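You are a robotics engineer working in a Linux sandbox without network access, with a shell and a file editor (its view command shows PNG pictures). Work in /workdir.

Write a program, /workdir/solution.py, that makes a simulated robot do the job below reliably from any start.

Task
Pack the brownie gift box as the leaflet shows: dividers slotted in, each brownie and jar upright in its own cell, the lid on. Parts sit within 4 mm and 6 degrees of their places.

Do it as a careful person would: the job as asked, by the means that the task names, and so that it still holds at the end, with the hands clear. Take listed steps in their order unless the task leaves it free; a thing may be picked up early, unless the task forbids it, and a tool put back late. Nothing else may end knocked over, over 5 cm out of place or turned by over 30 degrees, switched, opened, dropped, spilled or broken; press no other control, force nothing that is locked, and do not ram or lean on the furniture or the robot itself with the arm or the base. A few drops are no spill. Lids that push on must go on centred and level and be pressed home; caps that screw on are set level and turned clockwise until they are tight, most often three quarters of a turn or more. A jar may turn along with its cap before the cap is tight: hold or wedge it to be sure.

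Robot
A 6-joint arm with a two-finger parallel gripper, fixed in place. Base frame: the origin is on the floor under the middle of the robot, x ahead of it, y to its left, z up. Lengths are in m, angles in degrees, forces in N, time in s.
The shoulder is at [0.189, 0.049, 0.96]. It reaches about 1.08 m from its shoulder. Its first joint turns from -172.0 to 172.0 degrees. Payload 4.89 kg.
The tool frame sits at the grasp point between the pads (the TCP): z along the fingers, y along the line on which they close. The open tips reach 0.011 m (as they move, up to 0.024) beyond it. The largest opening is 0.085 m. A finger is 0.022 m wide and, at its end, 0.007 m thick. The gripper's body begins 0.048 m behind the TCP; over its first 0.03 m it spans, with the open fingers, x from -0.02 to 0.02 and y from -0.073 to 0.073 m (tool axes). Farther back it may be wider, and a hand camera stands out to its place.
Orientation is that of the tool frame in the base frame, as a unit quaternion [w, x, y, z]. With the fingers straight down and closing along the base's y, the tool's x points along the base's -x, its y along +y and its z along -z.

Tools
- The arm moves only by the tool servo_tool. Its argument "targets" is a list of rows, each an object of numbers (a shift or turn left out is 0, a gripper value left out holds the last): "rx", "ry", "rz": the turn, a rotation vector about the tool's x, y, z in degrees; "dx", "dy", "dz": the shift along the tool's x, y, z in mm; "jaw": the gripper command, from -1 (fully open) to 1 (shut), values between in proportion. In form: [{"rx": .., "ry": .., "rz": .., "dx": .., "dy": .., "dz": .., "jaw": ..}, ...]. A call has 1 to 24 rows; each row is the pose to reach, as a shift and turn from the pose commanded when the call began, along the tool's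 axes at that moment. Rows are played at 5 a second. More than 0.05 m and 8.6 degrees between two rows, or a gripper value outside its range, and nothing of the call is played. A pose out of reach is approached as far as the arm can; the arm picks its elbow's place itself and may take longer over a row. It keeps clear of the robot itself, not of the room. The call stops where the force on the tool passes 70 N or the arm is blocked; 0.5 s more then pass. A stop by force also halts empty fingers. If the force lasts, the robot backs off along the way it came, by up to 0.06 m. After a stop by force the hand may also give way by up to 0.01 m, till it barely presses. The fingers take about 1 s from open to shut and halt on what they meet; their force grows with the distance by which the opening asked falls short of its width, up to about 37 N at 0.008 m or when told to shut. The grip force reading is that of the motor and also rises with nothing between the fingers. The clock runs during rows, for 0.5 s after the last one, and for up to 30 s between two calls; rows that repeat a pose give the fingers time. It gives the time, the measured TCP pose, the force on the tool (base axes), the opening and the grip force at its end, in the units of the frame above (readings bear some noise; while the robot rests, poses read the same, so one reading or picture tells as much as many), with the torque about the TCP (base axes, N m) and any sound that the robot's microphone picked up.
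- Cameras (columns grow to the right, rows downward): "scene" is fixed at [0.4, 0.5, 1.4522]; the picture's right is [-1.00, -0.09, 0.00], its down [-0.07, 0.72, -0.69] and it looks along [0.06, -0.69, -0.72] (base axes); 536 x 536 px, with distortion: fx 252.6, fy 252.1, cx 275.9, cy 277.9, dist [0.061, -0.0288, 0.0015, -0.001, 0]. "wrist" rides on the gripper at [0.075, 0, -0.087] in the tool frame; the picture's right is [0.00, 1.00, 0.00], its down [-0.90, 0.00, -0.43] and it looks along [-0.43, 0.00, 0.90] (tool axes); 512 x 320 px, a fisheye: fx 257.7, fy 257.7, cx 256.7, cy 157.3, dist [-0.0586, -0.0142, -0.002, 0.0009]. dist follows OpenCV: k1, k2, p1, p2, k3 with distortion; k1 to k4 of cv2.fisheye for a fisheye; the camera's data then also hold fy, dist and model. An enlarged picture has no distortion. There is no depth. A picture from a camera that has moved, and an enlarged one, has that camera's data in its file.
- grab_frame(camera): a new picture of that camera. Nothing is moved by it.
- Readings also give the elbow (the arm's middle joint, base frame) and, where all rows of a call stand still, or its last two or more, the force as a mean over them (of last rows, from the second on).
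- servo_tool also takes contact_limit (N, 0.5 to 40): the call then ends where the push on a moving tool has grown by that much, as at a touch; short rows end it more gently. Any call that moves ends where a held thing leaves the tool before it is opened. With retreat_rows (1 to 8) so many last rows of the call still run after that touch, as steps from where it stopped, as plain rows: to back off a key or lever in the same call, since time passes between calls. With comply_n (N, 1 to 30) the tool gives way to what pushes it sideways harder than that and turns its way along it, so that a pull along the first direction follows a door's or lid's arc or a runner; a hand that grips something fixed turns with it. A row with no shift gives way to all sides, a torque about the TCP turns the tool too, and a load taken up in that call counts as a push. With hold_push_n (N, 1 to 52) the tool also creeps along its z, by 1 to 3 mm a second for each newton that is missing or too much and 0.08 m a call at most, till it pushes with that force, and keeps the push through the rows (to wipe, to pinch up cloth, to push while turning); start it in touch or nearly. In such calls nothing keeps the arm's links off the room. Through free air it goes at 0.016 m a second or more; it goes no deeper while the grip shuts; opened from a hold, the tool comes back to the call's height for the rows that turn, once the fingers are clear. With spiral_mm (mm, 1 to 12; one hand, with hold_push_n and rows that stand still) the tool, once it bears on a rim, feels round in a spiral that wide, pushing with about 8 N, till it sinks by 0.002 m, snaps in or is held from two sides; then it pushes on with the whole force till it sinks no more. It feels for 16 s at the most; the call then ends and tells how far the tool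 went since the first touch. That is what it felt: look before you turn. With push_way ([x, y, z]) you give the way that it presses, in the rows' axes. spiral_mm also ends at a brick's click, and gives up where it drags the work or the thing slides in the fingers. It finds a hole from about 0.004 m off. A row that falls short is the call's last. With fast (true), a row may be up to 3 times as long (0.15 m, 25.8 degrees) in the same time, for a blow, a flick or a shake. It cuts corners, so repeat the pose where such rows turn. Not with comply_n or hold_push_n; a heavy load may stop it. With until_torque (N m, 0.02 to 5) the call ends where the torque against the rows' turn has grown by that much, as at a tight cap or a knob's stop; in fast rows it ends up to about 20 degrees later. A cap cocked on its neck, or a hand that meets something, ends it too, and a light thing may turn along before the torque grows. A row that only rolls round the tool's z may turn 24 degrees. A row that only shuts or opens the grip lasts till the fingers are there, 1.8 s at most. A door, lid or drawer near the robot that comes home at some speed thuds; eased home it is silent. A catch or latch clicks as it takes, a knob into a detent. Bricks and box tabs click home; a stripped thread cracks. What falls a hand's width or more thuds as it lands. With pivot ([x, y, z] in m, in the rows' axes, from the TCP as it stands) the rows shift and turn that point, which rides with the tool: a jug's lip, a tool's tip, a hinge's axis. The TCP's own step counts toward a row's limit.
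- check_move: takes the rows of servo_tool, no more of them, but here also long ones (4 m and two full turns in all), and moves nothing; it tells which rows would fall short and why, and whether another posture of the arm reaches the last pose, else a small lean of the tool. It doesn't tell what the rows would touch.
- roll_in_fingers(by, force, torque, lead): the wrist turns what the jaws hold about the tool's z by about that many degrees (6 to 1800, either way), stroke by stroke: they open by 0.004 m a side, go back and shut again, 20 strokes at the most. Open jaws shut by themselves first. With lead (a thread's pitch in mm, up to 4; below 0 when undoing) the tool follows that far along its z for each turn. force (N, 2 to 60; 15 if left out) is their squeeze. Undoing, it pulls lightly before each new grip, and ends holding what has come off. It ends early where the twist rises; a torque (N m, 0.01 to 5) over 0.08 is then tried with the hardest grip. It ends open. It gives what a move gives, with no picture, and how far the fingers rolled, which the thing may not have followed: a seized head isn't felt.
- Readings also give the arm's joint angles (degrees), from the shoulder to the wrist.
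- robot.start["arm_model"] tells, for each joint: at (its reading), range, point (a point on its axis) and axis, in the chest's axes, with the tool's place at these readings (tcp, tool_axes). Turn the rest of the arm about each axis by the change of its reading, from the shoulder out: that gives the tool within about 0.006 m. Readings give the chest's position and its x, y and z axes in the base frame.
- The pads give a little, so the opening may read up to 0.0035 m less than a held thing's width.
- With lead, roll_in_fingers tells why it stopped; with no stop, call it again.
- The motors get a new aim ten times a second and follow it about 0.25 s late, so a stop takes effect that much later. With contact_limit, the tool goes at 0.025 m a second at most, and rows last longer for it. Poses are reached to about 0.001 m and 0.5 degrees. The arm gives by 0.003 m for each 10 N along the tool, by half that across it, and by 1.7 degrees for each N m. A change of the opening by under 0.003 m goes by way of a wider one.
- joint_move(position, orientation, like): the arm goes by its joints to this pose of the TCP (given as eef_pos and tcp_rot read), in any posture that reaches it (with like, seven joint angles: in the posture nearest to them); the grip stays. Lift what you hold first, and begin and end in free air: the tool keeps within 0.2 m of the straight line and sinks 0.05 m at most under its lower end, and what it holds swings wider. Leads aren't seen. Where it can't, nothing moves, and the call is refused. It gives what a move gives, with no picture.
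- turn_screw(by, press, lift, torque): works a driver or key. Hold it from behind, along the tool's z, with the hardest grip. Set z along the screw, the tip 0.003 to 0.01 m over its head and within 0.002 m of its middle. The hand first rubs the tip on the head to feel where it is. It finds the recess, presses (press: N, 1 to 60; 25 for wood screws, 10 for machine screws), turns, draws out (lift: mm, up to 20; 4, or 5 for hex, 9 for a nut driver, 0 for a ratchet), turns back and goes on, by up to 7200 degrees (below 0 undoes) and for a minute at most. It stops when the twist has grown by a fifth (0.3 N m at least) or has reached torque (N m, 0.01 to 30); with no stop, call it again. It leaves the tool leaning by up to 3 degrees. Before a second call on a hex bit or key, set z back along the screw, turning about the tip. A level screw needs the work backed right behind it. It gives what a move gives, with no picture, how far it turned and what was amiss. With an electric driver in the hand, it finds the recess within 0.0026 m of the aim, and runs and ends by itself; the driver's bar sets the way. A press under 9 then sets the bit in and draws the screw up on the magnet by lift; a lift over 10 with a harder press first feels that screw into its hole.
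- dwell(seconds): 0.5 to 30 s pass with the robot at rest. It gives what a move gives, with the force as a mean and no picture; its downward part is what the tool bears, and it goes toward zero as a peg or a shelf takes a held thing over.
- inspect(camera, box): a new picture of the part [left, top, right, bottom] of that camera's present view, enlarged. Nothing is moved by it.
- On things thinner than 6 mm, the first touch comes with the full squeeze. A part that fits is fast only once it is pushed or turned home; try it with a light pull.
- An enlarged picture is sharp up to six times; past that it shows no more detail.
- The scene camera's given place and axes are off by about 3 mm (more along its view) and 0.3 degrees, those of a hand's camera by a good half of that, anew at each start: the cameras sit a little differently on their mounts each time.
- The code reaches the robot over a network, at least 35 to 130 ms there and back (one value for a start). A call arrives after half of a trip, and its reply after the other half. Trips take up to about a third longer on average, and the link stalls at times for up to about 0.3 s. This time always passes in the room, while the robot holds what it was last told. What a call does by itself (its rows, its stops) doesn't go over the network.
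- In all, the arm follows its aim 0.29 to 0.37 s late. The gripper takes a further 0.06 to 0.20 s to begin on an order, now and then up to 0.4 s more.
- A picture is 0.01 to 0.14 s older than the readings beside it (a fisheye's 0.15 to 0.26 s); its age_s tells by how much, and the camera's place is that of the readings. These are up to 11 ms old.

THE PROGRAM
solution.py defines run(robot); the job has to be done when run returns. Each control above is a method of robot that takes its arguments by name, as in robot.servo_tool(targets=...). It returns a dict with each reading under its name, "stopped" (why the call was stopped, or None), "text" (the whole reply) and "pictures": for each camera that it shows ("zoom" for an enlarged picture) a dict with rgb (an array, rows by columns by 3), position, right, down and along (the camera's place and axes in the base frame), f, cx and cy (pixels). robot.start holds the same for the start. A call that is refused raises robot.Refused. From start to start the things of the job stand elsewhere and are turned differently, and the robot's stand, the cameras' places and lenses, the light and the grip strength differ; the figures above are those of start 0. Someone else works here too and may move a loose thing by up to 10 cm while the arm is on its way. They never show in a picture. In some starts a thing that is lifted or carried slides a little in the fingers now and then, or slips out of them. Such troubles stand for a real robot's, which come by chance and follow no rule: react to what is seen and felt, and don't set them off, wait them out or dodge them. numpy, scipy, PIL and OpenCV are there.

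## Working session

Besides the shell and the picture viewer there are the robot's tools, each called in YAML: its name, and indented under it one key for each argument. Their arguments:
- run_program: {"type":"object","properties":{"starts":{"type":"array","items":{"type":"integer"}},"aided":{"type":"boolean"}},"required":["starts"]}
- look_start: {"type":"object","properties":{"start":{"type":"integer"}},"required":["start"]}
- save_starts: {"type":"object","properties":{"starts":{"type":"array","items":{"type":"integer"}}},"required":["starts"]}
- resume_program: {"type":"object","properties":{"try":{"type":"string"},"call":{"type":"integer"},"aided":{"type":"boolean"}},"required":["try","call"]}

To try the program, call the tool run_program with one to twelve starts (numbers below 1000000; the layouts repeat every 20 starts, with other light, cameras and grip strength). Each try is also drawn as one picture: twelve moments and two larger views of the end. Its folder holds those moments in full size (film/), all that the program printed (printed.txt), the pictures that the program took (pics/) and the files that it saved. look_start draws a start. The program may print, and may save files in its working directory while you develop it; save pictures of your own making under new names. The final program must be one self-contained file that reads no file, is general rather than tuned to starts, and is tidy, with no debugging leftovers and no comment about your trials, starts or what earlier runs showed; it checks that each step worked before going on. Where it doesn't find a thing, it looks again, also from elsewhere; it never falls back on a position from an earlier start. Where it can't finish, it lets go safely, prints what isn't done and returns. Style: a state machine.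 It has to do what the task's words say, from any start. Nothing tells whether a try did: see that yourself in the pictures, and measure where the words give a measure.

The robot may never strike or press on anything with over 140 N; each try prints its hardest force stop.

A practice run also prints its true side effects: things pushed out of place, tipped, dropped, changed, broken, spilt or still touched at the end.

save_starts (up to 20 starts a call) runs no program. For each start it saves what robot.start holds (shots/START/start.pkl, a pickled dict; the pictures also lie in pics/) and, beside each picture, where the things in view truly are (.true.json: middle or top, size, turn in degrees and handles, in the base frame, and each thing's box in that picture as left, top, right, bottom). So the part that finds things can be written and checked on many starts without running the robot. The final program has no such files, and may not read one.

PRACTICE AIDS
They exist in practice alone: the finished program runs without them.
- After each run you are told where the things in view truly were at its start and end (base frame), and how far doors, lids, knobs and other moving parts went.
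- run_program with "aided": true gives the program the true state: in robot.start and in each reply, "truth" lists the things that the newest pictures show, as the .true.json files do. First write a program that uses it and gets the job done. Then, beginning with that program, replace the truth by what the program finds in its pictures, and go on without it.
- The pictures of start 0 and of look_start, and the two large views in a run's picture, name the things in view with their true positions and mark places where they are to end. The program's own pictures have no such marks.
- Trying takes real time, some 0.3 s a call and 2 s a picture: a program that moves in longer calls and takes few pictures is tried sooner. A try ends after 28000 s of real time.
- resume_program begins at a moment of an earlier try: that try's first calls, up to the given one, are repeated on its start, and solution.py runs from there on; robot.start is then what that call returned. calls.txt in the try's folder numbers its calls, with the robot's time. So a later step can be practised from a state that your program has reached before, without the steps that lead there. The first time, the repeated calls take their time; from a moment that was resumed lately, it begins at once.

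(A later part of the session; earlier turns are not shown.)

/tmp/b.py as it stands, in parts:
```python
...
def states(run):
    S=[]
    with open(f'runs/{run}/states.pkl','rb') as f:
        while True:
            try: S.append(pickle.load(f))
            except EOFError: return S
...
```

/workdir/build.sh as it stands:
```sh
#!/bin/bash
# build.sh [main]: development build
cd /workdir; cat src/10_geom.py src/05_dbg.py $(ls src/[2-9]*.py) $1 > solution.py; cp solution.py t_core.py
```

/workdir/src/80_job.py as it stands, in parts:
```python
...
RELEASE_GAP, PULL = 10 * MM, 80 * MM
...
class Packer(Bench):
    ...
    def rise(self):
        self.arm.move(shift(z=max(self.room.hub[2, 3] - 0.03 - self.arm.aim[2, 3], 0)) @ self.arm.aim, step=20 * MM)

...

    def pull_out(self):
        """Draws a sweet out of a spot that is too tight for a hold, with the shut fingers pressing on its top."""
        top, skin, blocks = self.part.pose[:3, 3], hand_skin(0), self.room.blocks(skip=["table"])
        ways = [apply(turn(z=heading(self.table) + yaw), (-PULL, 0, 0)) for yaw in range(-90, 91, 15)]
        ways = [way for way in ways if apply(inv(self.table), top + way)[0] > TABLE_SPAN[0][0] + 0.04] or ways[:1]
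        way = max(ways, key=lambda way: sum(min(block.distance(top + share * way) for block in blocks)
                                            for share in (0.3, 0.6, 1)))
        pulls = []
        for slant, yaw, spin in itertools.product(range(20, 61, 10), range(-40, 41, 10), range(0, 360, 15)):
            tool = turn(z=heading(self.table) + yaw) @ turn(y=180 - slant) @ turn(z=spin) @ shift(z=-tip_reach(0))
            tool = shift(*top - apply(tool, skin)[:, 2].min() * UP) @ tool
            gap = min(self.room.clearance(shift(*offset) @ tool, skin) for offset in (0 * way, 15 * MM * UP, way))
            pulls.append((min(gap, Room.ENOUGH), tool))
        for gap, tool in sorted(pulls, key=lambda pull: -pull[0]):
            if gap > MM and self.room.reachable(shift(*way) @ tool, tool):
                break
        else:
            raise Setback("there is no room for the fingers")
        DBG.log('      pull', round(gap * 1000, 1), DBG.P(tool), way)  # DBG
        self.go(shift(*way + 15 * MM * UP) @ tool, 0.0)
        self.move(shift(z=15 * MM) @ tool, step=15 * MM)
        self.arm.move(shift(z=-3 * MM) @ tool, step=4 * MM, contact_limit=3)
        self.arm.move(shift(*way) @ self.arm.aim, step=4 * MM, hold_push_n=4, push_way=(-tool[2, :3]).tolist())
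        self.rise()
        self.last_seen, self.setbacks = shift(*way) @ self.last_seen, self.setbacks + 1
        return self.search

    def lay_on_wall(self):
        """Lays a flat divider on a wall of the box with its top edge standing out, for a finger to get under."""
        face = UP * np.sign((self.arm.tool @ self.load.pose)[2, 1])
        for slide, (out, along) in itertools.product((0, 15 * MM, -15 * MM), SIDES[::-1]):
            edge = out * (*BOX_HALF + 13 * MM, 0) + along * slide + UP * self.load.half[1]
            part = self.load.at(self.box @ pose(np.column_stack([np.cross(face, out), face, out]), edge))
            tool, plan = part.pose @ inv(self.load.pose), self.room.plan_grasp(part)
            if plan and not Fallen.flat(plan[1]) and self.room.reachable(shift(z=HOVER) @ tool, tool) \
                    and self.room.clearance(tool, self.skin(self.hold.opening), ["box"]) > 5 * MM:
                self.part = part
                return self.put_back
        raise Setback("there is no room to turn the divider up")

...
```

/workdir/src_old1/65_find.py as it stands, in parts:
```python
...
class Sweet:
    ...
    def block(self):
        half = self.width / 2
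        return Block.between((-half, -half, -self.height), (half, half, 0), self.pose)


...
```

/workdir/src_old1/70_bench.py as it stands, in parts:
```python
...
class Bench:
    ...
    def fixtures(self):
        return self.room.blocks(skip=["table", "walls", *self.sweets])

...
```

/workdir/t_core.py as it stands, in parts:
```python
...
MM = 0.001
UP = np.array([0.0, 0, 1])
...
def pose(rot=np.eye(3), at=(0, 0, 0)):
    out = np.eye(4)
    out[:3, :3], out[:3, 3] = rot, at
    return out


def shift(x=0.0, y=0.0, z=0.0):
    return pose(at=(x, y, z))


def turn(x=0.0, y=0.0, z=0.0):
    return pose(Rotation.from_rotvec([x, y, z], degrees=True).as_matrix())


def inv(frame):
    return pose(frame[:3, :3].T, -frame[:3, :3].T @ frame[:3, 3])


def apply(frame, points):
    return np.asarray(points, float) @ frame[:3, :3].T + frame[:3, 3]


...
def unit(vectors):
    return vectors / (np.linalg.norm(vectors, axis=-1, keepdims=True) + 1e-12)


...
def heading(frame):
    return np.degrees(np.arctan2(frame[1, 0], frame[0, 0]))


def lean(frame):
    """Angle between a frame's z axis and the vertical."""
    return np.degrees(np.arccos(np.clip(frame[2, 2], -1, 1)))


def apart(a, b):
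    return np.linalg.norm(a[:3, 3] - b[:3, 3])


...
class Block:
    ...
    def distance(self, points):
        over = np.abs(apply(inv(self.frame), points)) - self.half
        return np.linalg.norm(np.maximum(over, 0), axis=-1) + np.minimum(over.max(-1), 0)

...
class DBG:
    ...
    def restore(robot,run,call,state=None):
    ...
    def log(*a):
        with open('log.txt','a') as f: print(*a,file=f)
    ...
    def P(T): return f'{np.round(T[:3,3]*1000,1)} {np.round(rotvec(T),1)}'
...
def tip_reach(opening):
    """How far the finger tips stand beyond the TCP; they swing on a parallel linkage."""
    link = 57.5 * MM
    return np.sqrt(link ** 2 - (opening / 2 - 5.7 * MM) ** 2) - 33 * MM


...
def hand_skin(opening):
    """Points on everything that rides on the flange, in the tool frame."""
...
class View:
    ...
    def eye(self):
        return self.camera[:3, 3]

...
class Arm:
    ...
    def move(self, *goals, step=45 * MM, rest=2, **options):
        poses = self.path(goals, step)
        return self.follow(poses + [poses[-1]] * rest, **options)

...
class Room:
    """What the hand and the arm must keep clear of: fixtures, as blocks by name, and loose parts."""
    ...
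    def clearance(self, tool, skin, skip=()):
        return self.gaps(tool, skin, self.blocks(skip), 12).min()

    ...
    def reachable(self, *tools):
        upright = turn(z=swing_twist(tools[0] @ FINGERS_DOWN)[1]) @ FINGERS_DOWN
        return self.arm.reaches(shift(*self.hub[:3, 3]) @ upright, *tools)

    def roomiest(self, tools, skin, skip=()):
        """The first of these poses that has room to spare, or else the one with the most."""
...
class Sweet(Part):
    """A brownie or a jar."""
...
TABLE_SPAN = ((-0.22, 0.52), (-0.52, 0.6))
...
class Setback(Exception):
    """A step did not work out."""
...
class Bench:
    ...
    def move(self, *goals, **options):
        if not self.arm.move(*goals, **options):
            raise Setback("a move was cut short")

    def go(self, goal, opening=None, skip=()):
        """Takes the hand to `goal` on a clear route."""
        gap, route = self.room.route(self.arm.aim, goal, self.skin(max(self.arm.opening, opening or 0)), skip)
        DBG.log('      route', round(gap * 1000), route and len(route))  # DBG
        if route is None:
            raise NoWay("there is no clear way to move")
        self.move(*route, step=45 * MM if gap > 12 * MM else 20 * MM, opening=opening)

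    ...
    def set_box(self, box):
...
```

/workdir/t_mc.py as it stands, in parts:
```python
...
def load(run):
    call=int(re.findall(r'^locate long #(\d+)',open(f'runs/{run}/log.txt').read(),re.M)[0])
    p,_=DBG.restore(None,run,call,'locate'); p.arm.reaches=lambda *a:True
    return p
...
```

```bash
cd /workdir && cp final_064.py solution.py; cut -c1-260 $(ls -d runs/066*)/log.txt | head -150
```

```text
search toffee #338
      route 20 1
    t449.9 n14 [ 871.2 -460.3  936.5] err[1.1 1.4 0. ] F[0.47, -0.24, -0.09] T[-0.01, 0.02, 0.0] w85.2 g0.1    
    view 1 search
      shape 0.77 toffee [ 0.986 -0.479  0.772] 0.96 0.89
locate toffee #343
      plan toffee 0 None
SETBACK 449.9 locate toffee there is no room for the fingers None [ 213. -368.  197.]
recover toffee #343
    t452.3 n3 [ 871.2 -460.2  936.6] err[0.5 0.7 0.1] F[-0.04, -0.09, -0.21] T[-0.01, 0.01, 0.0] w85.2 g0.1    
search toffee #346
      route 20 1
    t454.9 n9 [ 908.1 -438.4  924.3] err[-0.2  0.1  0.2] F[-0.16, -0.14, -0.16] T[0.01, -0.02, -0.01] w85.2 g0.2    
    view 2 search
      shape 0.88 toffee [ 0.983 -0.479  0.773] 0.86 0.89
locate toffee #350
      plan toffee 0 None
pull_out toffee #350
      pull 4.6 [ 963.5 -471.6  804.7] [91.  82.8 32.6] [-0.07741659 -0.02016609  0.        ]
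      route 20 2
    t464.1 n24 [ 825.2 -399.4  833.7] err[ 0.4 -0.2 -1.1] F[0.6, 1.0, 0.2] T[0.0, 0.01, 0.03] w0.0 g27.7    
    t466.0 n6 [ 887.9 -490.1  820. ] err[1.8 1.6 0.4] F[0.24, -0.38, -0.05] T[0.05, -0.03, 0.02] w0.0 g27.3    
    t468.7 n10 [ 964.5 -471.5  818.3] err[ 1.   0.1 -1.3] F[0.27, -0.11, -0.14] T[-0.01, 0.01, -0.01] w0.0 g26.7    
    t471.2 n9 [ 963.5 -471.7  801.4] err[-0.  -0.1 -0.2] F[-0.04, 0.02, 0.09] T[0.01, 0.01, 0.05] w0.0 g27.6 {'contact_limit': 3}   
    t477.5 n24 [ 891.3 -496.3  794.2] err[ 5.2 -4.5 -7.4] F[-0.8, 0.0, -0.2] T[0.03, 0.0, -0.01] w0.0 g27.1 {'hold_push_n': 4, 'push_way': [0.22414386804201347, -0.8365163037378083, 0.4999999999999999]}  stopped in row 24: the arm was blocked (forearm on somet
    t479.9 n8 [ 890.8 -496.3  854.8] err[-0.5  0.  -0.7] F[0.3, 0.11, 0.15] T[0.0, 0.0, -0.01] w0.0 g27.3    {'hardest press of base, trunk or arm so far': '73 N', 'stops so far': 1}
search toffee #363
      route 20 2
    t485.8 n24 [ 870.6 -442.7  935.1] err[-0.9 -1.4  0.2] F[0.0, -0.4, 0.2] T[0.05, 0.01, 0.03] w85.4 g0.1    {'hardest press of base, trunk or arm so far': '73 N', 'stops so far': 1}
    t487.1 n3 [ 878.1 -452.9  936.9] err[-1.1 -0.8  0.4] F[0.07, -0.36, 0.1] T[0.0, 0.0, 0.0] w85.4 g0.1    {'hardest press of base, trunk or arm so far': '73 N', 'stops so far': 1}
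    view 3 search
      route 20 1
    t490.0 n8 [ 803.7 -340.8  980.9] err[0.1 0.2 0.4] F[-0.7, 0.09, -0.29] T[0.0, -0.03, 0.0] w85.4 g0.1    {'hardest press of base, trunk or arm so far': '73 N', 'stops so far': 1}
    view 4 search
      remeasure blondie 0.19 0.18 [ 1.5 -0.2  0.4] [-10.3  -3.2  -4.9] z 0.0078 lean 10.8
      remeasure blondie 0.22 0.59 [-1.4 -2.7  3.6] [-3.4  0.2  6. ] z 0.0101 lean 2.2
      remeasure raspberry 0.8 1.0 [ 0.2  0.6 -0.3] [ 0.6 -0.1 -0.8] z 0.0005 lean 0.4
      shape 0.66 blondie [ 0.683 -0.437  0.78 ] 0.8 0.72
      shape 0.61 blondie [ 0.772 -0.313  0.769] 0.82 0.0
      route 20 1
    t494.3 n10 [ 574.8 -339.8  981.6] err[ 1.2 -0.4  1.1] F[-0.26, 0.09, 0.13] T[0.03, 0.01, -0.01] w85.4 g0.0    {'hardest press of base, trunk or arm so far': '73 N', 'stops so far': 1}
    view 5 search
      remeasure pistachio 0.36 0.43 [-3.8  0.2  3.8] [-0.1 -6.4 -0.8] z 0.0094 lean 5.9
      remeasure pistachio 0.51 0.11 [-1.3  5.5 -5.3] [-6.3  6.  -0.4] z -0.0019 lean 9.0
      remeasure raspberry 0.96 1.0 [-1.5 -0.7  0.1] [ 1.3 -0.1 -0.5] z 0.0007 lean 1.7
      remeasure blondie 0.73 1.0 [-2.4  0.2 -3.8] [ 1.6 -7.5  0. ] z 0.0066 lean 1.9
      shape 0.86 pistachio [ 0.631 -0.267  0.777] 0.87 1.0
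      route 20 1
    t499.1 n12 [807.3 -71.  979.7] err[ 1.8 -0.  -0.7] F[0.15, 0.42, 0.24] T[0.01, -0.02, -0.01] w85.4 g0.1    {'hardest press of base, trunk or arm so far': '73 N', 'stops so far': 1}
    view 6 search
      remeasure blondie 0.47 1.0 [-2.  -1.   6.5] [ 5.8  1.6 -0.7] z 0.005 lean 3.8
      shape 0.66 toffee [ 0.767 -0.295  0.773] 0.62 0.0
      shape 0.57 jar [ 0.766 -0.276  0.775] 0.38 0.23
      route 20 1
    t503.6 n10 [573.  -69.1 979.8] err[-2.5  0.3 -0.6] F[-0.44, -0.12, 0.09] T[-0.01, -0.03, -0.04] w85.4 g0.0    {'hardest press of base, trunk or arm so far': '73 N', 'stops so far': 1}
    view 7 search
      remeasure raspberry 0.94 0.99 [-0.6 -0.9  1.5] [ 1.1  0.2 -0.6] z 0.0012 lean 5.8
      remeasure pistachio 0.99 0.84 [-2.   0.1  0. ] [ 1.8 -0.4  0.2] z 0.0066 lean 3.2
      route 20 1
    t509.5 n14 [877.3 227.1 979.3] err[-0.3 -1.4 -1. ] F[0.4, 0.19, 0.19] T[-0.01, 0.0, -0.01] w85.4 g0.0    {'hardest press of base, trunk or arm so far': '73 N', 'stops so far': 1}
    view 8 search
      remeasure lid 0.92 0.0 [ 0.6  0.6 -0.2] [ 0.2  0.2 -0.4] z -0.0006 lean 0.3
      route 20 1
    t513.4 n10 [616.8 211.8 981.4] err[-0.7  1.5  1.1] F[-0.43, -0.21, -0.13] T[-0.03, 0.0, -0.01] w85.4 g0.1    {'hardest press of base, trunk or arm so far': '73 N', 'stops so far': 1}
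    view 9 search
      strays [(0.91, array([ 1.004, -0.499])), (0.56, array([ 0.772, -0.309])), (0.07, array([0.595, 0.076])), (0.06, array([ 0.954, -0.466]))]
      route 20 1
    t520.8 n21 [ 926.6 -458.3  881.7] err[-0.7  0.2  1.2] F[0.27, -0.26, -0.16] T[0.0, 0.0, -0.03] w85.4 g0.1    {'hardest press of base, trunk or arm so far': '73 N', 'stops so far': 1}
    view 10 search
      shape 0.88 toffee [ 0.983 -0.476  0.772] 0.85 0.49
      route 20 1
    t522.7 n3 [ 926.9 -458.1  880.7] err[-0.4  0.4  0.2] F[0.37, -0.16, 0.2] T[-0.04, -0.01, -0.01] w85.4 g0.1    {'hardest press of base, trunk or arm so far': '73 N', 'stops so far': 1}
    view 11 search
      remeasure toffee 0.96 0.5 [ 0.5 -1.6 -1.6] [ 0.  -1.8  0.2] z 0.0001 lean 3.9
      toppled [('jar', 0.37, -2, 178), ('brownie', 0.73, 34, 177)] [ 979.6 -475.4  743.7] [-72.6 163.1  -3.9]
      route 20 1
    t534.1 n15 [ 770.7 -313.7  904.9] err[ 2.6 -1.3 -0.4] F[-0.1, 0.43, -0.05] T[-0.02, 0.03, 0.01] w85.4 g0.0    {'hardest press of base, trunk or arm so far': '73 N', 'stops so far': 1}
    view 12 search
      shape 0.69 blondie [ 0.772 -0.313  0.776] 0.78 0.86
locate toffee #410
      plan toffee 0 None
SETBACK 534.1 locate toffee there is no room for the fingers None [ 112. -222.  165.]
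recover toffee #410
    t536.6 n3 [ 770.7 -313.8  904.8] err[ 1.3 -0.7 -0.3] F[-0.13, -0.06, 0.01] T[0.02, -0.05, -0.03] w85.4 g0.0    {'hardest press of base, trunk or arm so far': '73 N', 'stops so far': 1}
search toffee #413
      route 20 1
    t540.2 n14 [ 906.6 -435.5  924. ] err[-0.3  1.  -0.2] F[0.18, -0.22, 0.05] T[0.0, 0.01, -0.01] w85.4 g0.1    {'hardest press of base, trunk or arm so far': '73 N', 'stops so far': 1}
    view 13 search
      shape 0.85 toffee [ 0.985 -0.478  0.772] 0.96 0.82
locate toffee #417
      plan toffee 0 None
SETBACK 540.2 locate toffee there is no room for the fingers None [ 249. -343.  184.]
recover toffee #417
    t542.7 n3 [ 906.6 -435.6  924. ] err[-0.1  0.4 -0.1] F[0.02, -0.1, -0.13] T[0.0, 0.01, -0.03] w85.4 g0.1    {'hardest press of base, trunk or arm so far': '73 N', 'stops so far': 1}
search toffee #420
      route 20 1
    t544.1 n3 [ 907.5 -437.5  923.8] err[ 0.3  0.4 -0.4] F[0.03, 0.19, -0.01] T[-0.01, 0.01, -0.02] w85.4 g0.2    {'hardest press of base, trunk or arm so far': '73 N', 'stops so far': 1}
    view 14 search
      shape 0.87 toffee [ 0.986 -0.478  0.77 ] 0.99 1.0
locate toffee #424
      plan toffee 0 None
pull_out toffee #424
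      pull 1.6 [ 968.5 -471.9  792.8] [98.3 89.4 28.4] [-0.07741659 -0.02016609  0.        ]
      route 20 2
    t553.3 n24 [ 846.8 -425.8  820.3] err[ 0.8 -0.6 -0.5] F[0.3, -0.1, 0.2] T[-0.02, -0.01, 0.01] w0.0 g26.5    {'hardest press of base, trunk or arm so far': '73 N', 'stops so far': 1}
    t555.0 n5 [ 891.1 -491.7  808. ] err[-0.   0.4  0.1] F[0.41, -0.42, 0.2] T[0.04, -0.02, 0.0] w0.0 g26.9    {'hardest press of base, trunk or arm so far': '73 N', 'stops so far': 1}
    t557.7 n10 [ 968.1 -472.5  806.6] err[-0.4 -0.6 -1.3] F[0.25, -0.17, -0.17] T[0.05, -0.02, 0.0] w0.0 g26.8    {'hardest press of base, trunk or arm so far': '73 N', 'stops so far': 1}
    t560.2 n9 [ 968.7 -472.7  791.1] err[ 0.2 -0.8  1.2] F[-0.63, 0.66, 2.8] T[0.02, -0.02, 0.0] w0.0 g27.0 {'contact_limit': 3}  stopped in row 9: the force on the tool changed by as much as was asked; the commanded pose now lies on the row's line, as far alo
    t565.7 n24 [ 892.1 -492.6  791.1] err[0.8 0.3 0. ] F[2.0, 0.5, 3.7] T[0.01, -0.08, 0.03] w0.0 g27.1 {'hold_push_n': 4, 'push_way': [0.1982668912741462, -0.7399421116938483, 0.6427876096865394]}   {'hardest press of base, trunk or arm so far': '73 N', 'stop
    t566.6 n1 [ 891.4 -492.4  791.2] err[0.1 0.5 0.1] F[2.9, -1.0, 5.2] T[0.01, -0.12, -0.01] w0.0 g26.8 {'hold_push_n': 4, 'push_way': [0.1982668912741462, -0.7399421116938483, 0.6427876096865394]}   {'hardest press of base, trunk or arm so far': '73 N', 'sto
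    t569.0 n8 [ 890.8 -494.2  852.7] err[-0.6 -1.8 -2.9] F[0.2, 0.04, -0.04] T[0.0, 0.0, 0.0] w0.0 g26.7    {'hardest press of base, trunk or arm so far': '73 N', 'stops so far': 1}
search toffee #439
      route 20 2
    t575.0 n24 [ 873.9 -440.2  934.1] err[-0.1  0.6 -0.9] F[0.8, 0.0, -0.2] T[0.02, 0.0, -0.01] w85.2 g0.1    {'hardest press of base, trunk or arm so far': '73 N', 'stops so far': 1}
    t576.3 n3 [ 881.5 -450.8  935. ] err[-0.4  0.8 -1.6] F[0.18, 0.09, 0.28] T[0.01, 0.0, 0.03] w85.2 g0.0    {'hardest press of base, trunk or arm so far': '73 N', 'stops so far': 1}
    view 15 search
      shape 1.01 toffee [ 0.908 -0.498  0.771] 0.99 0.85
locate toffee #450
      plan toffee 4.9 (3.0, 270.0, 30.0, 0.0, 0.0, 0.055, 0.041, 0.012, 0.0, 0.0)
      route 20 1
    t579.4 n8 [ 903.3 -494.2  851.4] err[-0.8 -0.4 -2.3] F[-0.12, -0.2, -0.07] T[0.02, -0.02, 0.03] w55.3 g0.2    {'hardest press of base, trunk or arm so far': '73 N', 'stops so far': 1}
    view 16 locate
      remeasure toffee 0.9 0.7 [-0.1 -0.1 -0.6] [-0.5 -1.5  1. ] z 0.0001 lean 1.2
grasp toffee #454
      plan toffee 6.8 (3.0, 270.0, 30.0, 0.0, 0.0, 0.055, 0.041, 0.012, 0.0, 0.0)
      route 20 2
    t586.5 n24 [ 832.8 -393.6  851.9] err[-0.  -0.3 -0.6] F[-0.4, -0.7, -0.5] T[0.03, 0.03, 0.04] w55.3 g0.1    {'hardest press of base, trunk or arm so far': '73 N', 'stops so far': 1}
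    t588.4 n6 [ 902.7 -493.4  808.3] err[-1.   0.7  0.2] F[0.33, -0.31, 0.07] T[0.0, 0.0, 0.0] w55.3 g0.0    {'hardest press of base, trunk or arm so far': '73 N', 'stops so far': 1}
    t590.5 n3 [ 902.8 -494.7  782.6] err[-0.9 -0.6 -0.5] F[0.22, -0.29, -0.13] T[0.0, 0.01, -0.01] w55.3 g0.0 {'contact_limit': 6}   {'hardest press of base, trunk or arm so far': '73 N', 'stops so far': 1}
    t592.0 n3 [ 903.4 -493.8  782.7] err[ 0.   0.5 -0.2] F[-0.22, -0.05, 0.02] T[0.0, 0.01, 0.02] w41.3 g18.8    {'hardest press of base, trunk or arm so far': '73 N', 'stops so far': 1}
    t593.6 n5 [ 902.7 -494.9  852.2] err[-0.7 -0.6 -0.7] F[-0.3, 0.6, -0.9] T[-0.02, 0.01, 0.02] w41.3 g19.1    {'hardest press of base, trunk or arm so far': '73 N', 'stops so far': 1}
carry toffee #464
      route 20 1
    t597.2 n14 [ 661.9 -159.7  855.1] err[2.1 0.  1.9] F[-0.4, 0.28, -0.6] T[-0.01, 0.02, -0.02] w41.3 g19.3    {'hardest press of base, trunk or arm so far': '73 N', 'stops so far': 1}
align toffee #466
    view 17 align
      held 0.91 0.0 [0.1 0.3 0.4] [-0.7  1.4 -1.1]
insert toffee #467
    t599.0 n3 [ 660.2 -160.1  850.6] err[ 0.8 -0.1  0.8] F[-0.07, -0.17, -0.43] T[0.03, -0.01, 0.0] w41.3 g18.6    {'hardest press of base, trunk or arm so far': '73 N', 'stops so far': 1}
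    t601.3 n8 [ 659.7 -159.7  833.2] err[0.3 0.3 1.4] F[0.22, -0.06, -0.45] T[-0.03, -0.01, -0.02] w41.3 g19.0 {'contact_limit': 5}   {'hardest press of base, trunk or arm so far': '73 N', 'stops so far': 1}
    t604.0 n10 [ 659.9 -160.1  823.2] err[ 0.5 -0.1  1.4] F[-0.17, -0.01, -0.69] T[0.03, -0.01, -0.03] w41.3 g19.1 {'contact_limit': 5}   {'hardest press of base, trunk or arm so far': '73 N', 'stops so far': 1}
    t606.0 n7 [ 659.4 -159.8  810.2] err[-0.   0.2  0.7] F[-0.08, 0.02, -0.53] T[-0.01, 0.02, 0.02] w41.3 g19.3 {'contact_limit': 5}   {'hardest press of base, trunk or arm so far': '73 N', 'stops so far': 1}
      insert True [-0.1  0.2 20.4] [ 0.   0.5 -0.2] 0.7 [-0.8 -1.  -0.6]
confirm toffee #471
    view 18 confirm
      confirm 0.94 [-0.1  0.4  0.2] [ 0.2  0.9 -1.7]
release toffee #472
    t607.8 n3 [ 659.4 -159.8  810.3] err[-0.   0.2  0.7] F[-0.04, -0.13, 0.01] T[0.01, 0.0, -0.02] w51.1 g0.0    {'hardest press of base, trunk or arm so far': '73 N', 'stops so far': 1}
    t608.7 n1 [ 659.1 -158.4  849.8] err[-0.3  1.6  0.2] F[-0.1, -0.2, 0.1] T[0.01, -0.02, 0.02] w51.1 g0.1    {'hardest press of base, trunk or arm so far': '73 N', 'stops so far': 1}
check toffee #474
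```

```bash
cd /workdir && grep -l "hardest press" runs/*/log.txt | while read f; do echo $f $(grep -m1 -n "hardest press" $f | cut -c1-330); done; ls runs/*/log.txt | wc -l; grep -n "class Block" -A48 src/10_geom.py; cat t_corner.py
```

```text
runs/066_start155/log.txt 25: t477.5 n24 [ 891.3 -496.3 794.2] err[ 5.2 -4.5 -7.4] F[-0.8, 0.0, -0.2] T[0.03, 0.0, -0.01] w0.0 g27.1 {'hold_push_n': 4, 'push_way': [0.22414386804201347, -0.8365163037378083, 0.4999999999999999]} stopped in row 24: the arm was blocked (forearm on something outside); the commanded pose is now the measured one {'the for
129
87:class Block:
88-    """An oriented box, used for obstacles and for things that hide others."""
89-
90-    def __init__(self, frame, half):
91-        self.frame, self.half = frame, np.asarray(half, float)
92-
93-    @classmethod
94-    def between(cls, low, high, frame=np.eye(4)):
95-        low, high = np.asarray(low, float), np.asarray(high, float)
96-        return cls(frame @ shift(*(low + high) / 2), np.abs(high - low) / 2)
97-
98-    def moved(self, frame):
99-        return Block(frame @ self.frame, self.half)
100-
101-    def distance(self, points):
102-        over = np.abs(apply(inv(self.frame), points)) - self.half
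103-        return np.linalg.norm(np.maximum(over, 0), axis=-1) + np.minimum(over.max(-1), 0)
104-
105-    def hides(self, eye, points, margin=0.0):
106-        back = inv(self.frame)
107-        origin = apply(back, eye)
108-        way = apply(back, points) - origin
109-        way = np.where(np.abs(way) < 1e-9, 1e-9, way)
110-        a, b = (-self.half - margin - origin) / way, (self.half + margin - origin) / way
111-        near, far = np.minimum(a, b).max(-1), np.maximum(a, b).min(-1)
112-        return (near < far) & (near < 1) & (far > 0)
113-
114-    def skin(self, step):
115-        """Points spread over the surface."""
116-        axes = [np.linspace(-h, h, max(2, int(np.ceil(2 * h / step)) + 1)) for h in self.half]
117-        grid = np.stack(np.meshgrid(*axes), -1).reshape(-1, 3)
118-        return apply(self.frame, grid[(np.abs(grid) > self.half - 1e-9).any(1)])
119-
from t_core import *
import re,time,collections
DBG.log=staticmethod(lambda *a:None); DBG.save=staticmethod(lambda *a:None)
call=int(re.findall(r'^locate toffee #(\d+)',open('runs/060_start120/log.txt').read(),re.M)[-1])
p,_=DBG.restore(None,'060_start120',call,'locate')
p.arm.reaches=lambda *a:True
print('table',DBG.P(p.table))
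for k,v in p.room.fixtures.items():
    for b in v: print(k,DBG.P(inv(p.table)@b.frame),np.round(b.half*1000))
part=Sweet('toffee',shift(0.894,-0.448,0.770)@turn(z=156))
p.room.parts=[q for q in p.room.parts if q.kind!='toffee']+[part]
print('part',DBG.P(inv(p.table)@part.pose))
t=time.time(); print(p.room.plan_grasp(part),time.time()-t)
names=['joint']+[k for k,v in p.room.fixtures.items() for b in v]
blocks=[b for v in p.room.fixtures.values() for b in v]
res=[]
for h in part.holds():
    tool=part.pose@h.tool(); g=p.room.gaps(tool,hand_skin(h.opening),blocks,12); g2=p.room.gaps(part.approach(tool,HOVER),hand_skin(h.opening),blocks,12)
    res.append((min(g.min(),g2.min()),h,g,g2))
res.sort(key=lambda r:-r[0])
print(names)
for m,h,g,g2 in res[:12]: print(round(m*1000,1),h[:6],np.round(g*1000),np.round(g2*1000))
```

```bash
cd /workdir && cat ed.py && python - <<'EOF'
from ed import *
s=open('src/80_job.py').read()
a=s.index('    def pull_out(self):'); b=s.index('    def lay_on_wall(self):')
new='''    def plan_pull(self):
        """A pose that sets a finger tip on the sweet's top, and a shift from there into the open."""
        top, skin, blocks = self.part.pose[:3, 3], hand_skin(0), self.room.blocks(skip=["table"])
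        ways = [apply(turn(z=heading(self.table) + yaw), (-PULL, 0, 0)) for yaw in range(-90, 91, 15)]
        ways = [way for way in ways if apply(inv(self.table), top + way)[0] > TABLE_SPAN[0][0] + 0.04] or ways[:1]
        way = max(ways, key=lambda way: sum(min(block.distance(top + share * way) for block in blocks)
                                            for share in (0.3, 0.6, 1)))
        spot, pulls = top - 4 * MM * unit(way), []  # behind the middle, lest the sweet tip over
        for slant, yaw, spin in itertools.product(range(20, 61, 10), range(-40, 41, 10), range(0, 360, 15)):
            tool = turn(z=heading(self.table) + yaw) @ turn(y=180 - slant) @ turn(z=spin)
            tips = apply(tool, skin[skin[:, 2] > tip_reach(0) - MM])
            tool = shift(*spot - tips[tips[:, 2] < tips[:, 2].min() + MM].mean(0)) @ tool
            offsets = (-4 * MM * UP, 15 * MM * UP, way / 2 - 4 * MM * UP, way - 4 * MM * UP)
            gap = min(self.room.clearance(shift(*offset) @ tool, skin) for offset in offsets)
            pulls.append((min(gap, Room.ENOUGH), tool))
        for gap, tool in sorted(pulls, key=lambda pull: -pull[0]):
            if gap > MM and self.room.reachable(shift(*way) @ tool, tool):
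                DBG.log('      pull', round(gap * 1000, 1), round(lean(tool)), DBG.P(tool), way); self.dbg_gap = gap  # DBG
                return tool, way
        raise Setback("there is no room for the fingers")

    def pull_out(self):
        """Draws a sweet out of a spot that is too tight for a hold, with the shut fingers pressing on its top."""
        tool, way = self.plan_pull()
        self.go(shift(*way + 15 * MM * UP) @ tool, 0.0)
        self.move(shift(z=15 * MM) @ tool, step=15 * MM, contact_limit=8)
        if self.arm.move(shift(z=-5 * MM) @ tool, step=3 * MM, contact_limit=3):
            raise Setback("the fingers did not meet the part")
        self.move(shift(z=-1.2 * MM) @ self.arm.aim)
        self.arm.move(shift(*way) @ self.arm.aim, step=4 * MM, contact_limit=15)
        self.rise()
        self.last_seen, self.setbacks = shift(*way) @ self.last_seen, self.setbacks + 1
        return self.search

'''
open('src/80_job.py','w').write(s[:a]+new+s[b:])
EOF
./build.sh main_155.py
cat > t_pull.py <<'EOF'
from t_mc import *
import sys
for run in sys.argv[1:]:
    p=load(run); allp=[q for q in p.room.parts if isinstance(q,Sweet)]
    wall=(inv(p.table)@p.room.fixtures['walls'][0].frame)[1,3]+0.5
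    lf=apply(inv(p.table)@p.room.fixtures['leaflet'][1].frame,(-0.105,-0.21,0))
    print(run,'wall',round(wall*1000),'leaflet corner',np.round(lf[:2]*1000),'sweets far',[np.round((inv(p.table)@q.pose)[:2,3]*1000) for q in allp if (inv(p.table)@q.pose)[0,3]>0.17 and (inv(p.table)@q.pose)[1,3]<-0.25],flush=True)
    for x in (0.24,0.28,0.33):
        row=[]
        for y in (wall+0.033,wall+0.055,wall+0.075):
            part=Sweet('toffee',p.table@shift(x,y,0.03)@turn(z=45))
            p.room.parts=[q for q in allp if apart(q.pose,part.pose)>0.12 and q.kind not in('jar','toffee')]
            if min(b.distance(part.blocks[0].skin(0.01)).min() for b in p.room.blocks(skip=['table']))<0.002: row.append('   ---    '); continue
            p.part=part; t=time.time()
            try: tool,way=p.plan_pull(); row.append(f'{p.dbg_gap*1000:5.1f}/{180-lean(tool):2.0f}  ')
            except Setback: row.append('  none    ')
        print(x,*row,round(time.time()-t,1),flush=True)
EOF
timeout 500 python t_pull.py 065_start155 060_start120
```

```text
def sub(path,old,new,cnt=1):
    path='/workdir/src/'+path
    s=open(path).read(); assert s.count(old)>=1,(path,old[:60]); open(path,'w').write(s.replace(old,new,cnt))
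def between(path,a,b,new):
    path='/workdir/src/'+path
    s=open(path).read(); i=s.index(a); j=s.index(b,i) if b else len(s); open(path,'w').write(s[:i]+new+s[j:])
065_start155 wall -458 leaflet corner [ 244. -344.] sweets far [array([ 237., -420.])]
0.24  20.0/50    20.0/30    20.0/30   3.7
0.28  17.3/50    20.0/50    11.8/40   4.2
0.33   none       none       none     2.0
060_start120 wall -458 leaflet corner [ 220. -304.] sweets far [array([ 246., -388.])]
0.24  19.2/50    20.0/40    20.0/30   3.0
0.28  12.3/50    19.3/50    20.0/50   3.0
0.33   none       none       none     3.0
```

```bash
cd /workdir && cat > t_pull2.py <<'EOF'
from t_mc import *
import sys
from scipy.optimize import minimize
for run,xy in (('065_start155',(0.327,-0.385)),('065_start155',(0.327,-0.42)),('060_start120',(0.33,-0.39)),('060_start120',(0.33,-0.42)),('060_start120',(0.33,-0.35))):
    p=load(run); allp=[q for q in p.room.parts if isinstance(q,Sweet)]
    part=Sweet('toffee',p.table@shift(*xy,0.03)@turn(z=45))
    p.room.parts=[q for q in allp if apart(q.pose,part.pose)>0.12 and q.kind not in('jar','toffee')]
    names=['joint']+[k for k,v in p.room.fixtures.items() for b in v]+[q.kind for q in p.room.parts for b in q.blocks]
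    blocks=p.room.blocks(); skin=hand_skin(0); top=part.pose[:3,3]; way=apply(turn(z=heading(p.table)+10),(-PULL,0,0))
    def mk(slant,yaw,spin,back=4):
        tool = turn(z=heading(p.table) + yaw) @ turn(y=180 - slant) @ turn(z=spin)
        tips = apply(tool, skin[skin[:, 2] > tip_reach(0) - MM])
        return shift(*top-back*MM*unit(way) - tips[tips[:, 2] < tips[:, 2].min() + MM].mean(0)) @ tool
    def gaps(tool):
        return np.min([p.room.gaps(shift(*o)@tool,skin,blocks,12) for o in (-3 * MM * UP, 15 * MM * UP, way - 3 * MM * UP)],0)
    res=[]
    for a in itertools.product(range(20, 71, 10), range(-40, 41, 10), range(0, 360, 15)):
        g=gaps(mk(*a)); res.append((g.min(),a,g))
    res.sort(key=lambda r:-r[0]); print(run,xy)
    for m,a,g in res[:3]:
        print('  ',round(m*1000,1),a,{n:round(v*1000) for n,v in zip(names,g) if v<0.012})
        r=minimize(lambda a:-gaps(mk(*a)).min(),a,method='Nelder-Mead',options=dict(initial_simplex=np.vstack([a,np.array(a)+5*np.eye(3)]),maxfev=80))
        print('      opt',round(-r.fun*1000,1),np.round(r.x),{n:round(v*1000) for n,v in zip(names,gaps(mk(*r.x))) if v<0.012})
EOF
python t_pull2.py; head -30 src/10_geom.py
```

```text
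065_start155 (0.327, -0.385)
   4.5 (50, -20, 75) {'walls': 5, 'leaflet': 9}
      opt 5.4 [ 49. -21.  78.] {'walls': 5, 'leaflet': 9}
   -1.9 (50, -30, 255) {'walls': 2, 'leaflet': 2}
      opt -0.3 [ 53. -28. 260.] {'walls': 0, 'leaflet': 6}
   -2.5 (50, -20, 90) {'walls': 12, 'leaflet': 2}
      opt 2.3 [ 54. -17.  87.] {'walls': 2, 'leaflet': 7}
065_start155 (0.327, -0.42)
   -2.5 (50, -30, 90) {'walls': 0, 'leaflet': 0}
      opt -0.5 [ 54. -30.  92.] {'walls': 4, 'leaflet': 2}
   -3.3 (50, -30, 30) {'walls': 2, 'leaflet': 1}
      opt -0.7 [ 49. -32.  42.] {'walls': 0, 'leaflet': 6}
   -3.7 (50, -30, 45) {'walls': -4, 'leaflet': 9}
      opt -0.8 [ 49. -32.  42.] {'walls': -1, 'leaflet': 6}
060_start120 (0.33, -0.39)
   -0.4 (40, -20, 45) {'walls': 4, 'leaflet': 0}
      opt 2.1 [ 41. -18.  44.] {'walls': 2, 'leaflet': 2}
   -1.2 (20, -40, 345) {'walls': -1, 'leaflet': 7}
      opt -0.8 [ 21. -38. 342.] {'walls': -1, 'leaflet': 6}
   -1.9 (40, -20, 60) {'walls': 2, 'leaflet': 5}
      opt -1.5 [ 38. -20.  59.] {'walls': 0, 'leaflet': 7}
060_start120 (0.33, -0.42)
   -0.5 (50, -30, 300) {'walls': 0, 'leaflet': 8}
      opt -0.1 [ 51. -30. 302.] {'walls': 0, 'leaflet': 6}
   -2.7 (50, -40, 0) {'walls': 2, 'leaflet': -3}
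      opt 1.3 [ 49. -38.   7.] {'walls': 1, 'leaflet': 4}
   -2.7 (40, -40, 285) {'walls': 3, 'leaflet': 3}
      opt -1.3 [ 38. -40. 287.] {'walls': 1, 'leaflet': 1}
060_start120 (0.33, -0.35)
   -2.5 (50, 0, 90) {'walls': -2, 'leaflet': 6}
      opt -0.7 [48. -1. 94.] {'walls': -1, 'leaflet': 9}
   -2.5 (40, -10, 75) {'leaflet': 2}
      opt -2.2 [ 41. -11.  76.] {'leaflet': 2}
   -2.8 (40, 0, 90) {'walls': -1, 'leaflet': 5}
      opt -0.9 [44. -0. 93.] {'walls': -1, 'leaflet': 6}
import collections
import copy
import functools
import itertools

import cv2
import numpy as np
from scipy.ndimage import median_filter
from scipy.spatial.transform import Rotation

MM = 0.001
UP = np.array([0.0, 0, 1])
SIDES = [(side * np.eye(3)[axis], np.eye(3)[1 - axis]) for axis in (0, 1) for side in (1, -1)]


# ---------------------------------------------------------------- geometry
# A pose is a 4 x 4 matrix. Lengths are in metres and angles in degrees.

def pose(rot=np.eye(3), at=(0, 0, 0)):
    out = np.eye(4)
    out[:3, :3], out[:3, 3] = rot, at
    return out


def shift(x=0.0, y=0.0, z=0.0):
    return pose(at=(x, y, z))


def turn(x=0.0, y=0.0, z=0.0):
    return pose(Rotation.from_rotvec([x, y, z], degrees=True).as_matrix())
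```

```bash
cd /workdir && cat > main_wall.py <<'EOF'


def run(robot):
    import pickle
    p,_=DBG.restore(robot,'065_start155',338,'locate')
    d=pickle.load(open('/workdir/v/s155.pkl','rb'))
    p.set_box(d['box']); p.arm.correction=d['corr']
    p.arm.aim=p.arm.tool; p.arm.jaw=p.arm.opening
    for x,z in ((0.05,0.12),(0.12,0.2)):
        tools=[p.table@shift(x,-0.43,z)@turn(z=-90)@turn(y=180-55)@turn(z=s)@shift(z=-tip_reach(0)) for s in (0,180,90,-90)]
        tool=p.room.roomiest(tools,hand_skin(0))
        p.go(tool,0.0)
        way=apply(turn(z=heading(p.table)),(0,-0.07,0))
        ok=p.arm.move(shift(*way)@tool,step=3*MM,contact_limit=2)
        pts=apply(inv(p.table)@p.arm.tool,hand_skin(0))
        print(ok,p.arm.force,np.round(pts[pts[:,1].argmin()]*1000,1))
        p.arm.move(tool)
EOF
./build.sh main_wall.py
```

```text
(no output)
```

resume_program:
  try: "064_start155"
  call: 367

```text
start 155: the program ran to its end; ended at 463 s after 10 calls; force stops 0; side effects: none; picture: runs/067_start155/film.png
truly, at the start (base frame, m): long gold divider middle [0.578, 0.253, 0.762], turned -6.0 degrees; long gold divider middle [0.575, 0.217, 0.762], turned -6.0 degrees; short gold divider middle [0.571, 0.182, 0.762], turned -6.0 degrees; short gold divider middle [0.568, 0.146, 0.762], turned -6.0 degrees; short gold divider middle [0.564, 0.11, 0.762], turned -6.0 degrees; toffee sauce jar middle [0.674, -0.354, 0.763], turned 112.0 degrees; toffee sauce jar middle [0.808, -0.16, 0.757], turned 52.0 degrees; toffee brownie middle [0.896, -0.509, 0.755], turned -40.0 degrees; toffee brownie middle [0.508, -0.036, 0.755], turned -4.0 degrees; toffee brownie middle [0.505, -0.25, 0.758], turned -21.0 degrees; toffee brownie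 middle [0.616, -0.512, 0.755], turned 134.0 degrees; pistachio brownie middle [0.649, -0.26, 0.761], turned -165.0 degrees; pistachio brownie middle [0.508, -0.499, 0.755], turned -129.0 degrees; raspberry brownie middle [0.718, -0.509, 0.755], turned 168.0 degrees; raspberry brownie middle [0.536, -0.118, 0.757], turned -169.0 degrees; blondie middle [0.793, -0.302, 0.761], turned 11.0 degrees
truly, at the end (base frame, m): long gold divider middle [0.636, -0.091, 0.765], turned -90.0 degrees; long gold divider middle [0.686, -0.091, 0.765], turned -90.0 degrees; short gold divider middle [0.661, -0.091, 0.765], turned 0.0 degrees; short gold divider middle [0.661, -0.141, 0.765], turned 0.0 degrees; short gold divider middle [0.662, -0.041, 0.765], turned 0.0 degrees; toffee sauce jar middle [0.66, -0.117, 0.765], turned 108.0 degrees; toffee sauce jar middle [0.662, -0.067, 0.765], turned 55.0 degrees; toffee brownie middle [0.985, -0.477, 0.755], turned -42.0 degrees; toffee brownie middle [0.712, -0.067, 0.763], turned -2.0 degrees; toffee brownie middle [0.612, -0.115, 0.763], turned -1.0 degrees; toffee brownie middle [0.661, -0.016, 0.763], turned 89.0 degrees; pistachio brownie middle [0.649, -0.26, 0.761], turned -165.0 degrees; pistachio brownie middle [0.508, -0.499, 0.755], turned -129.0 degrees; raspberry brownie middle [0.718, -0.509, 0.755], turned 168.0 degrees; raspberry brownie middle [0.536, -0.118, 0.757], turned -169.0 degrees; blondie middle [0.793, -0.302, 0.761], turned 11.0 degrees
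False [ 1.1  0.9 -0.4] [  44.1 -474.   127.8]
False [0.7 1.3 0.8] [ 112.3 -473.8  210. ]
```

```bash
cd /workdir && cp final_064.py solution.py; cut -c1-200 $(ls -d runs/067*)/log.txt | head -50
```

```text
      route 20 1
    t450.8 n19 [ 708.  -500.4  873.8] err[0.5 1.1 0.3] F[-0.08, -0.46, 0.45] T[0.01, 0.05, -0.01] w0.2 g27.5    
    t454.6 n24 [ 708.8 -539.2  872.4] err[ 1.8 29.3 -1.1] F[1.1, 0.9, -0.4] T[0.0, -0.01, 0.05] w0.2 g27.9 {'contact_limit': 2}  stopped in row 16: the force on the tool changed by as much as was aske
    t455.9 n3 [ 706.9 -501.6  873.6] err[-0.6 -0.1  0.1] F[-0.51, 0.32, 0.03] T[-0.04, -0.02, 0.01] w0.2 g27.8    
      route 20 1
    t458.1 n7 [ 776.  -501.3  954.2] err[-1.5  0.7  0.7] F[0.18, -0.27, 0.28] T[-0.01, -0.03, -0.01] w0.2 g27.7    
    t461.9 n24 [ 777.  -539.4  954.4] err[ 0.  29.6  0.9] F[0.7, 1.3, 0.8] T[0.02, 0.0, 0.02] w0.2 g27.9 {'contact_limit': 2}  stopped in row 16: the force on the tool changed by as much as was asked;
    t463.1 n3 [ 778.4 -501.9  952.8] err[ 0.9  0.1 -0.7] F[-0.57, 0.13, -0.13] T[0.0, -0.03, 0.05] w0.2 g27.1    
```

```bash
cd /workdir && cat > t_walls.py <<'EOF'
from t_mc import *
import os
seen={}
for r in sorted(glob.glob('runs/0[4-6]*/states.pkl')):
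    run=r.split('/')[1]; s=int(run.split('start')[1])
    try:
        call=int(re.findall(r'^locate long #(\d+)',open(f'runs/{run}/log.txt').read(),re.M)[0]); p=load(run)
    except Exception as e: continue
    w=[round(((inv(p.table)@b.frame)[1,3]+k)*1000) for b,k in zip(p.room.fixtures['walls'],(0.5,-0.5))]
    far=[np.round((inv(p.table)@q.pose)[:2,3]*1000).tolist() for q in p.room.parts if isinstance(q,Sweet) and (inv(p.table)@q.pose)[0,3]>0.15 and (inv(p.table)@q.pose)[1,3]<-0.3]
    seen.setdefault(s%20,[]).append((run,call,w,far))
for k in sorted(seen): print(k,[x[2] for x in seen[k]],seen[k][-1][:2],seen[k][-1][3])
EOF
python t_walls.py
```

```text
0 [[-458, 682], [-458, 688], [-456, 682]] ('063_start140', 41) [[246.0, -388.0]]
1 [[-458, 674], [-458, 682]] ('063_start141', 50) [[242.0, -401.0]]
2 [[-456, 676]] ('063_start142', 49) [[292.0, -384.0]]
4 [[-456, 682], [-456, 678]] ('063_start144', 41) [[151.0, -314.0], [256.0, -390.0]]
6 [[-458, 688]] ('045_start106', 41) [[227.0, -418.0], [167.0, -350.0]]
8 [[-458, 688]] ('045_start108', 50) [[166.0, -397.0]]
9 [[-458, 672]] ('045_start109', 41) []
10 [[-456, 678]] ('045_start110', 49) [[158.0, -369.0]]
11 [[-456, 684]] ('063_start131', 41) [[270.0, -356.0]]
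12 [[-456, 686]] ('063_start132', 46) [[216.0, -414.0]]
13 [[-456, 690]] ('063_start133', 49) [[177.0, -403.0]]
14 [[-456, 682], [-456, 682], [-456, 682], [-457, 681], [-458, 688]] ('063_start134', 53) [[233.0, -413.0]]
15 [[-458, 684]] ('065_start155', 49) [[237.0, -420.0]]
16 [[-460, 696]] ('045_start96', 45) [[226.0, -403.0]]
18 [[-456, 680]] ('045_start98', 41) [[172.0, -306.0], [233.0, -390.0]]
19 [[-456, 676], [-456, 682]] ('063_start139', 45) []
```

```bash
cd /workdir && cat > main_wall.py <<'EOF'


def run(robot):
    p,_=DBG.restore(robot,'063_start142',49,'locate')
    for x,z in ((0.05,0.12),(0.12,0.2)):
        tools=[p.table@shift(x,-0.43,z)@turn(z=-90)@turn(y=180-55)@turn(z=s)@shift(z=-tip_reach(0)) for s in (0,180,90,-90)]
        tool=p.room.roomiest(tools,hand_skin(0))
        p.go(tool,0.0)
        way=apply(turn(z=heading(p.table)),(0,-0.07,0))
        ok=p.arm.move(shift(*way)@tool,step=3*MM,contact_limit=2)
        pts=apply(inv(p.table)@p.arm.tool,hand_skin(0))
        print(ok,p.arm.force,np.round(pts[pts[:,1].argmin()]*1000,1))
        p.arm.move(tool)
EOF
./build.sh main_wall.py
```

```text
(no output)
```

resume_program:
  try: "063_start142"
  call: 49

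```text
start 142: the program ran to its end; ended at 85 s after 14 calls; force stops 0; side effects: none; picture: runs/068_start142/film.png
truly, at the start (base frame, m): long gold divider middle [0.591, 0.229, 0.762], turned -18.0 degrees; long gold divider middle [0.58, 0.194, 0.762], turned -18.0 degrees; short gold divider middle [0.569, 0.16, 0.762], turned -18.0 degrees; short gold divider middle [0.558, 0.126, 0.762], turned -18.0 degrees; short gold divider middle [0.547, 0.091, 0.762], turned -18.0 degrees; toffee sauce jar middle [0.761, -0.093, 0.757], turned 4.0 degrees; toffee sauce jar middle [0.547, -0.521, 0.757], turned 62.0 degrees; toffee brownie middle [0.443, -0.272, 0.755], turned -99.0 degrees; toffee brownie middle [0.457, 0.004, 0.755], turned 164.0 degrees; toffee brownie middle [0.791, -0.299, 0.76], turned 95.0 degrees; toffee brownie middle [0.452, -0.502, 0.755], turned 49.0 degrees; pistachio brownie middle [0.448, -0.15, 0.755], turned -164.0 degrees; pistachio brownie middle [0.48, -0.357, 0.76], turned -144.0 degrees; raspberry brownie middle [0.9, -0.474, 0.755], turned -172.0 degrees; raspberry brownie middle [0.669, -0.432, 0.761], turned 69.0 degrees; blondie middle [0.549, -0.283, 0.761], turned -102.0 degrees
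truly, at the end (base frame, m): long gold divider middle [0.591, 0.229, 0.762], turned -18.0 degrees; long gold divider middle [0.58, 0.194, 0.762], turned -18.0 degrees; toffee sauce jar middle [0.761, -0.093, 0.757], turned 4.0 degrees; toffee sauce jar middle [0.547, -0.521, 0.757], turned 62.0 degrees; toffee brownie middle [0.443, -0.272, 0.755], turned -99.0 degrees; toffee brownie middle [0.457, 0.004, 0.755], turned 164.0 degrees; toffee brownie middle [0.452, -0.502, 0.755], turned 49.0 degrees; pistachio brownie middle [0.448, -0.15, 0.755], turned -164.0 degrees; pistachio brownie middle [0.48, -0.357, 0.76], turned -144.0 degrees; raspberry brownie middle [0.9, -0.474, 0.755], turned -172.0 degrees; raspberry brownie middle [0.669, -0.432, 0.761], turned 69.0 degrees; blondie middle [0.549, -0.283, 0.761], turned -102.0 degrees; blondie middle [0.663, -0.341, 0.761], turned -151.0 degrees; brown box lid middle [0.846, 0.244, 0.759], turned -149.0 degrees; white brownie board middle [0.635, -0.362, 0.743], turned -90.0 degrees; gift box leaflet middle [0.942, -0.162, 0.873], turned -89.0 degrees
False [-0.3  1.2  0.2] [  39.5 -476.5  126.3]
False [-0.6  0.3 -0.2] [ 130.8 -476.   207.3]
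```

```bash
cd /workdir && cp final_064.py solution.py; grep -n "plan toffee\|SETBACK" runs/063_start142/log.txt | head -30
```

```text
338:      plan toffee 19.4 (0.0, 270.0, 0.0, 0.0, 0.0, 0.055, 0.041, 0.012, 0.0, 0.0)
339:      plan toffee 23.8 (0.0, 270.0, 0.0, 0.0, 0.0, 0.055, 0.041, 0.012, 0.0, 0.0)
340:      plan toffee 9.1 (3.0, 0.0, -30.0, 0.0, 0.0, 0.055, 0.041, 0.012, 0.0, 0.0)
341:      plan toffee 21.6 (0.0, 0.0, 0.0, 0.0, 0.0, 0.055, 0.041, 0.012, 0.0, 0.0)
347:      plan toffee 21.4 (0.0, 0.0, 0.0, 0.0, 0.0, 0.055, 0.041, 0.012, 0.0, 0.0)
383:      plan toffee 19.4 (0.0, 270.0, 0.0, 0.0, 0.0, 0.055, 0.041, 0.012, 0.0, 0.0)
384:      plan toffee 23.8 (0.0, 270.0, 0.0, 0.0, 0.0, 0.055, 0.041, 0.012, 0.0, 0.0)
385:      plan toffee 9.1 (3.0, 0.0, -30.0, 0.0, 0.0, 0.055, 0.041, 0.012, 0.0, 0.0)
391:      plan toffee 20.6 (0.0, 270.0, 0.0, 0.0, 0.0, 0.055, 0.041, 0.012, 0.0, 0.0)
427:      plan toffee 19.4 (0.0, 270.0, 0.0, 0.0, 0.0, 0.055, 0.041, 0.012, 0.0, 0.0)
428:      plan toffee 9.1 (3.0, 0.0, -30.0, 0.0, 0.0, 0.055, 0.041, 0.012, 0.0, 0.0)
434:      plan toffee 20.5 (0.0, 270.0, 0.0, 0.0, 0.0, 0.055, 0.041, 0.012, 0.0, 0.0)
470:      plan toffee 9.1 (3.0, 0.0, -30.0, 0.0, 0.0, 0.055, 0.041, 0.012, 0.0, 0.0)
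476:      plan toffee 5.9 (3.0, 180.0, 30.0, 0.0, 0.0, 0.055, 0.041, 0.012, 0.0, 0.0)
775:SETBACK 824.8 grasp lid the fingers did not close on the part None [233. 337.  47.]
```

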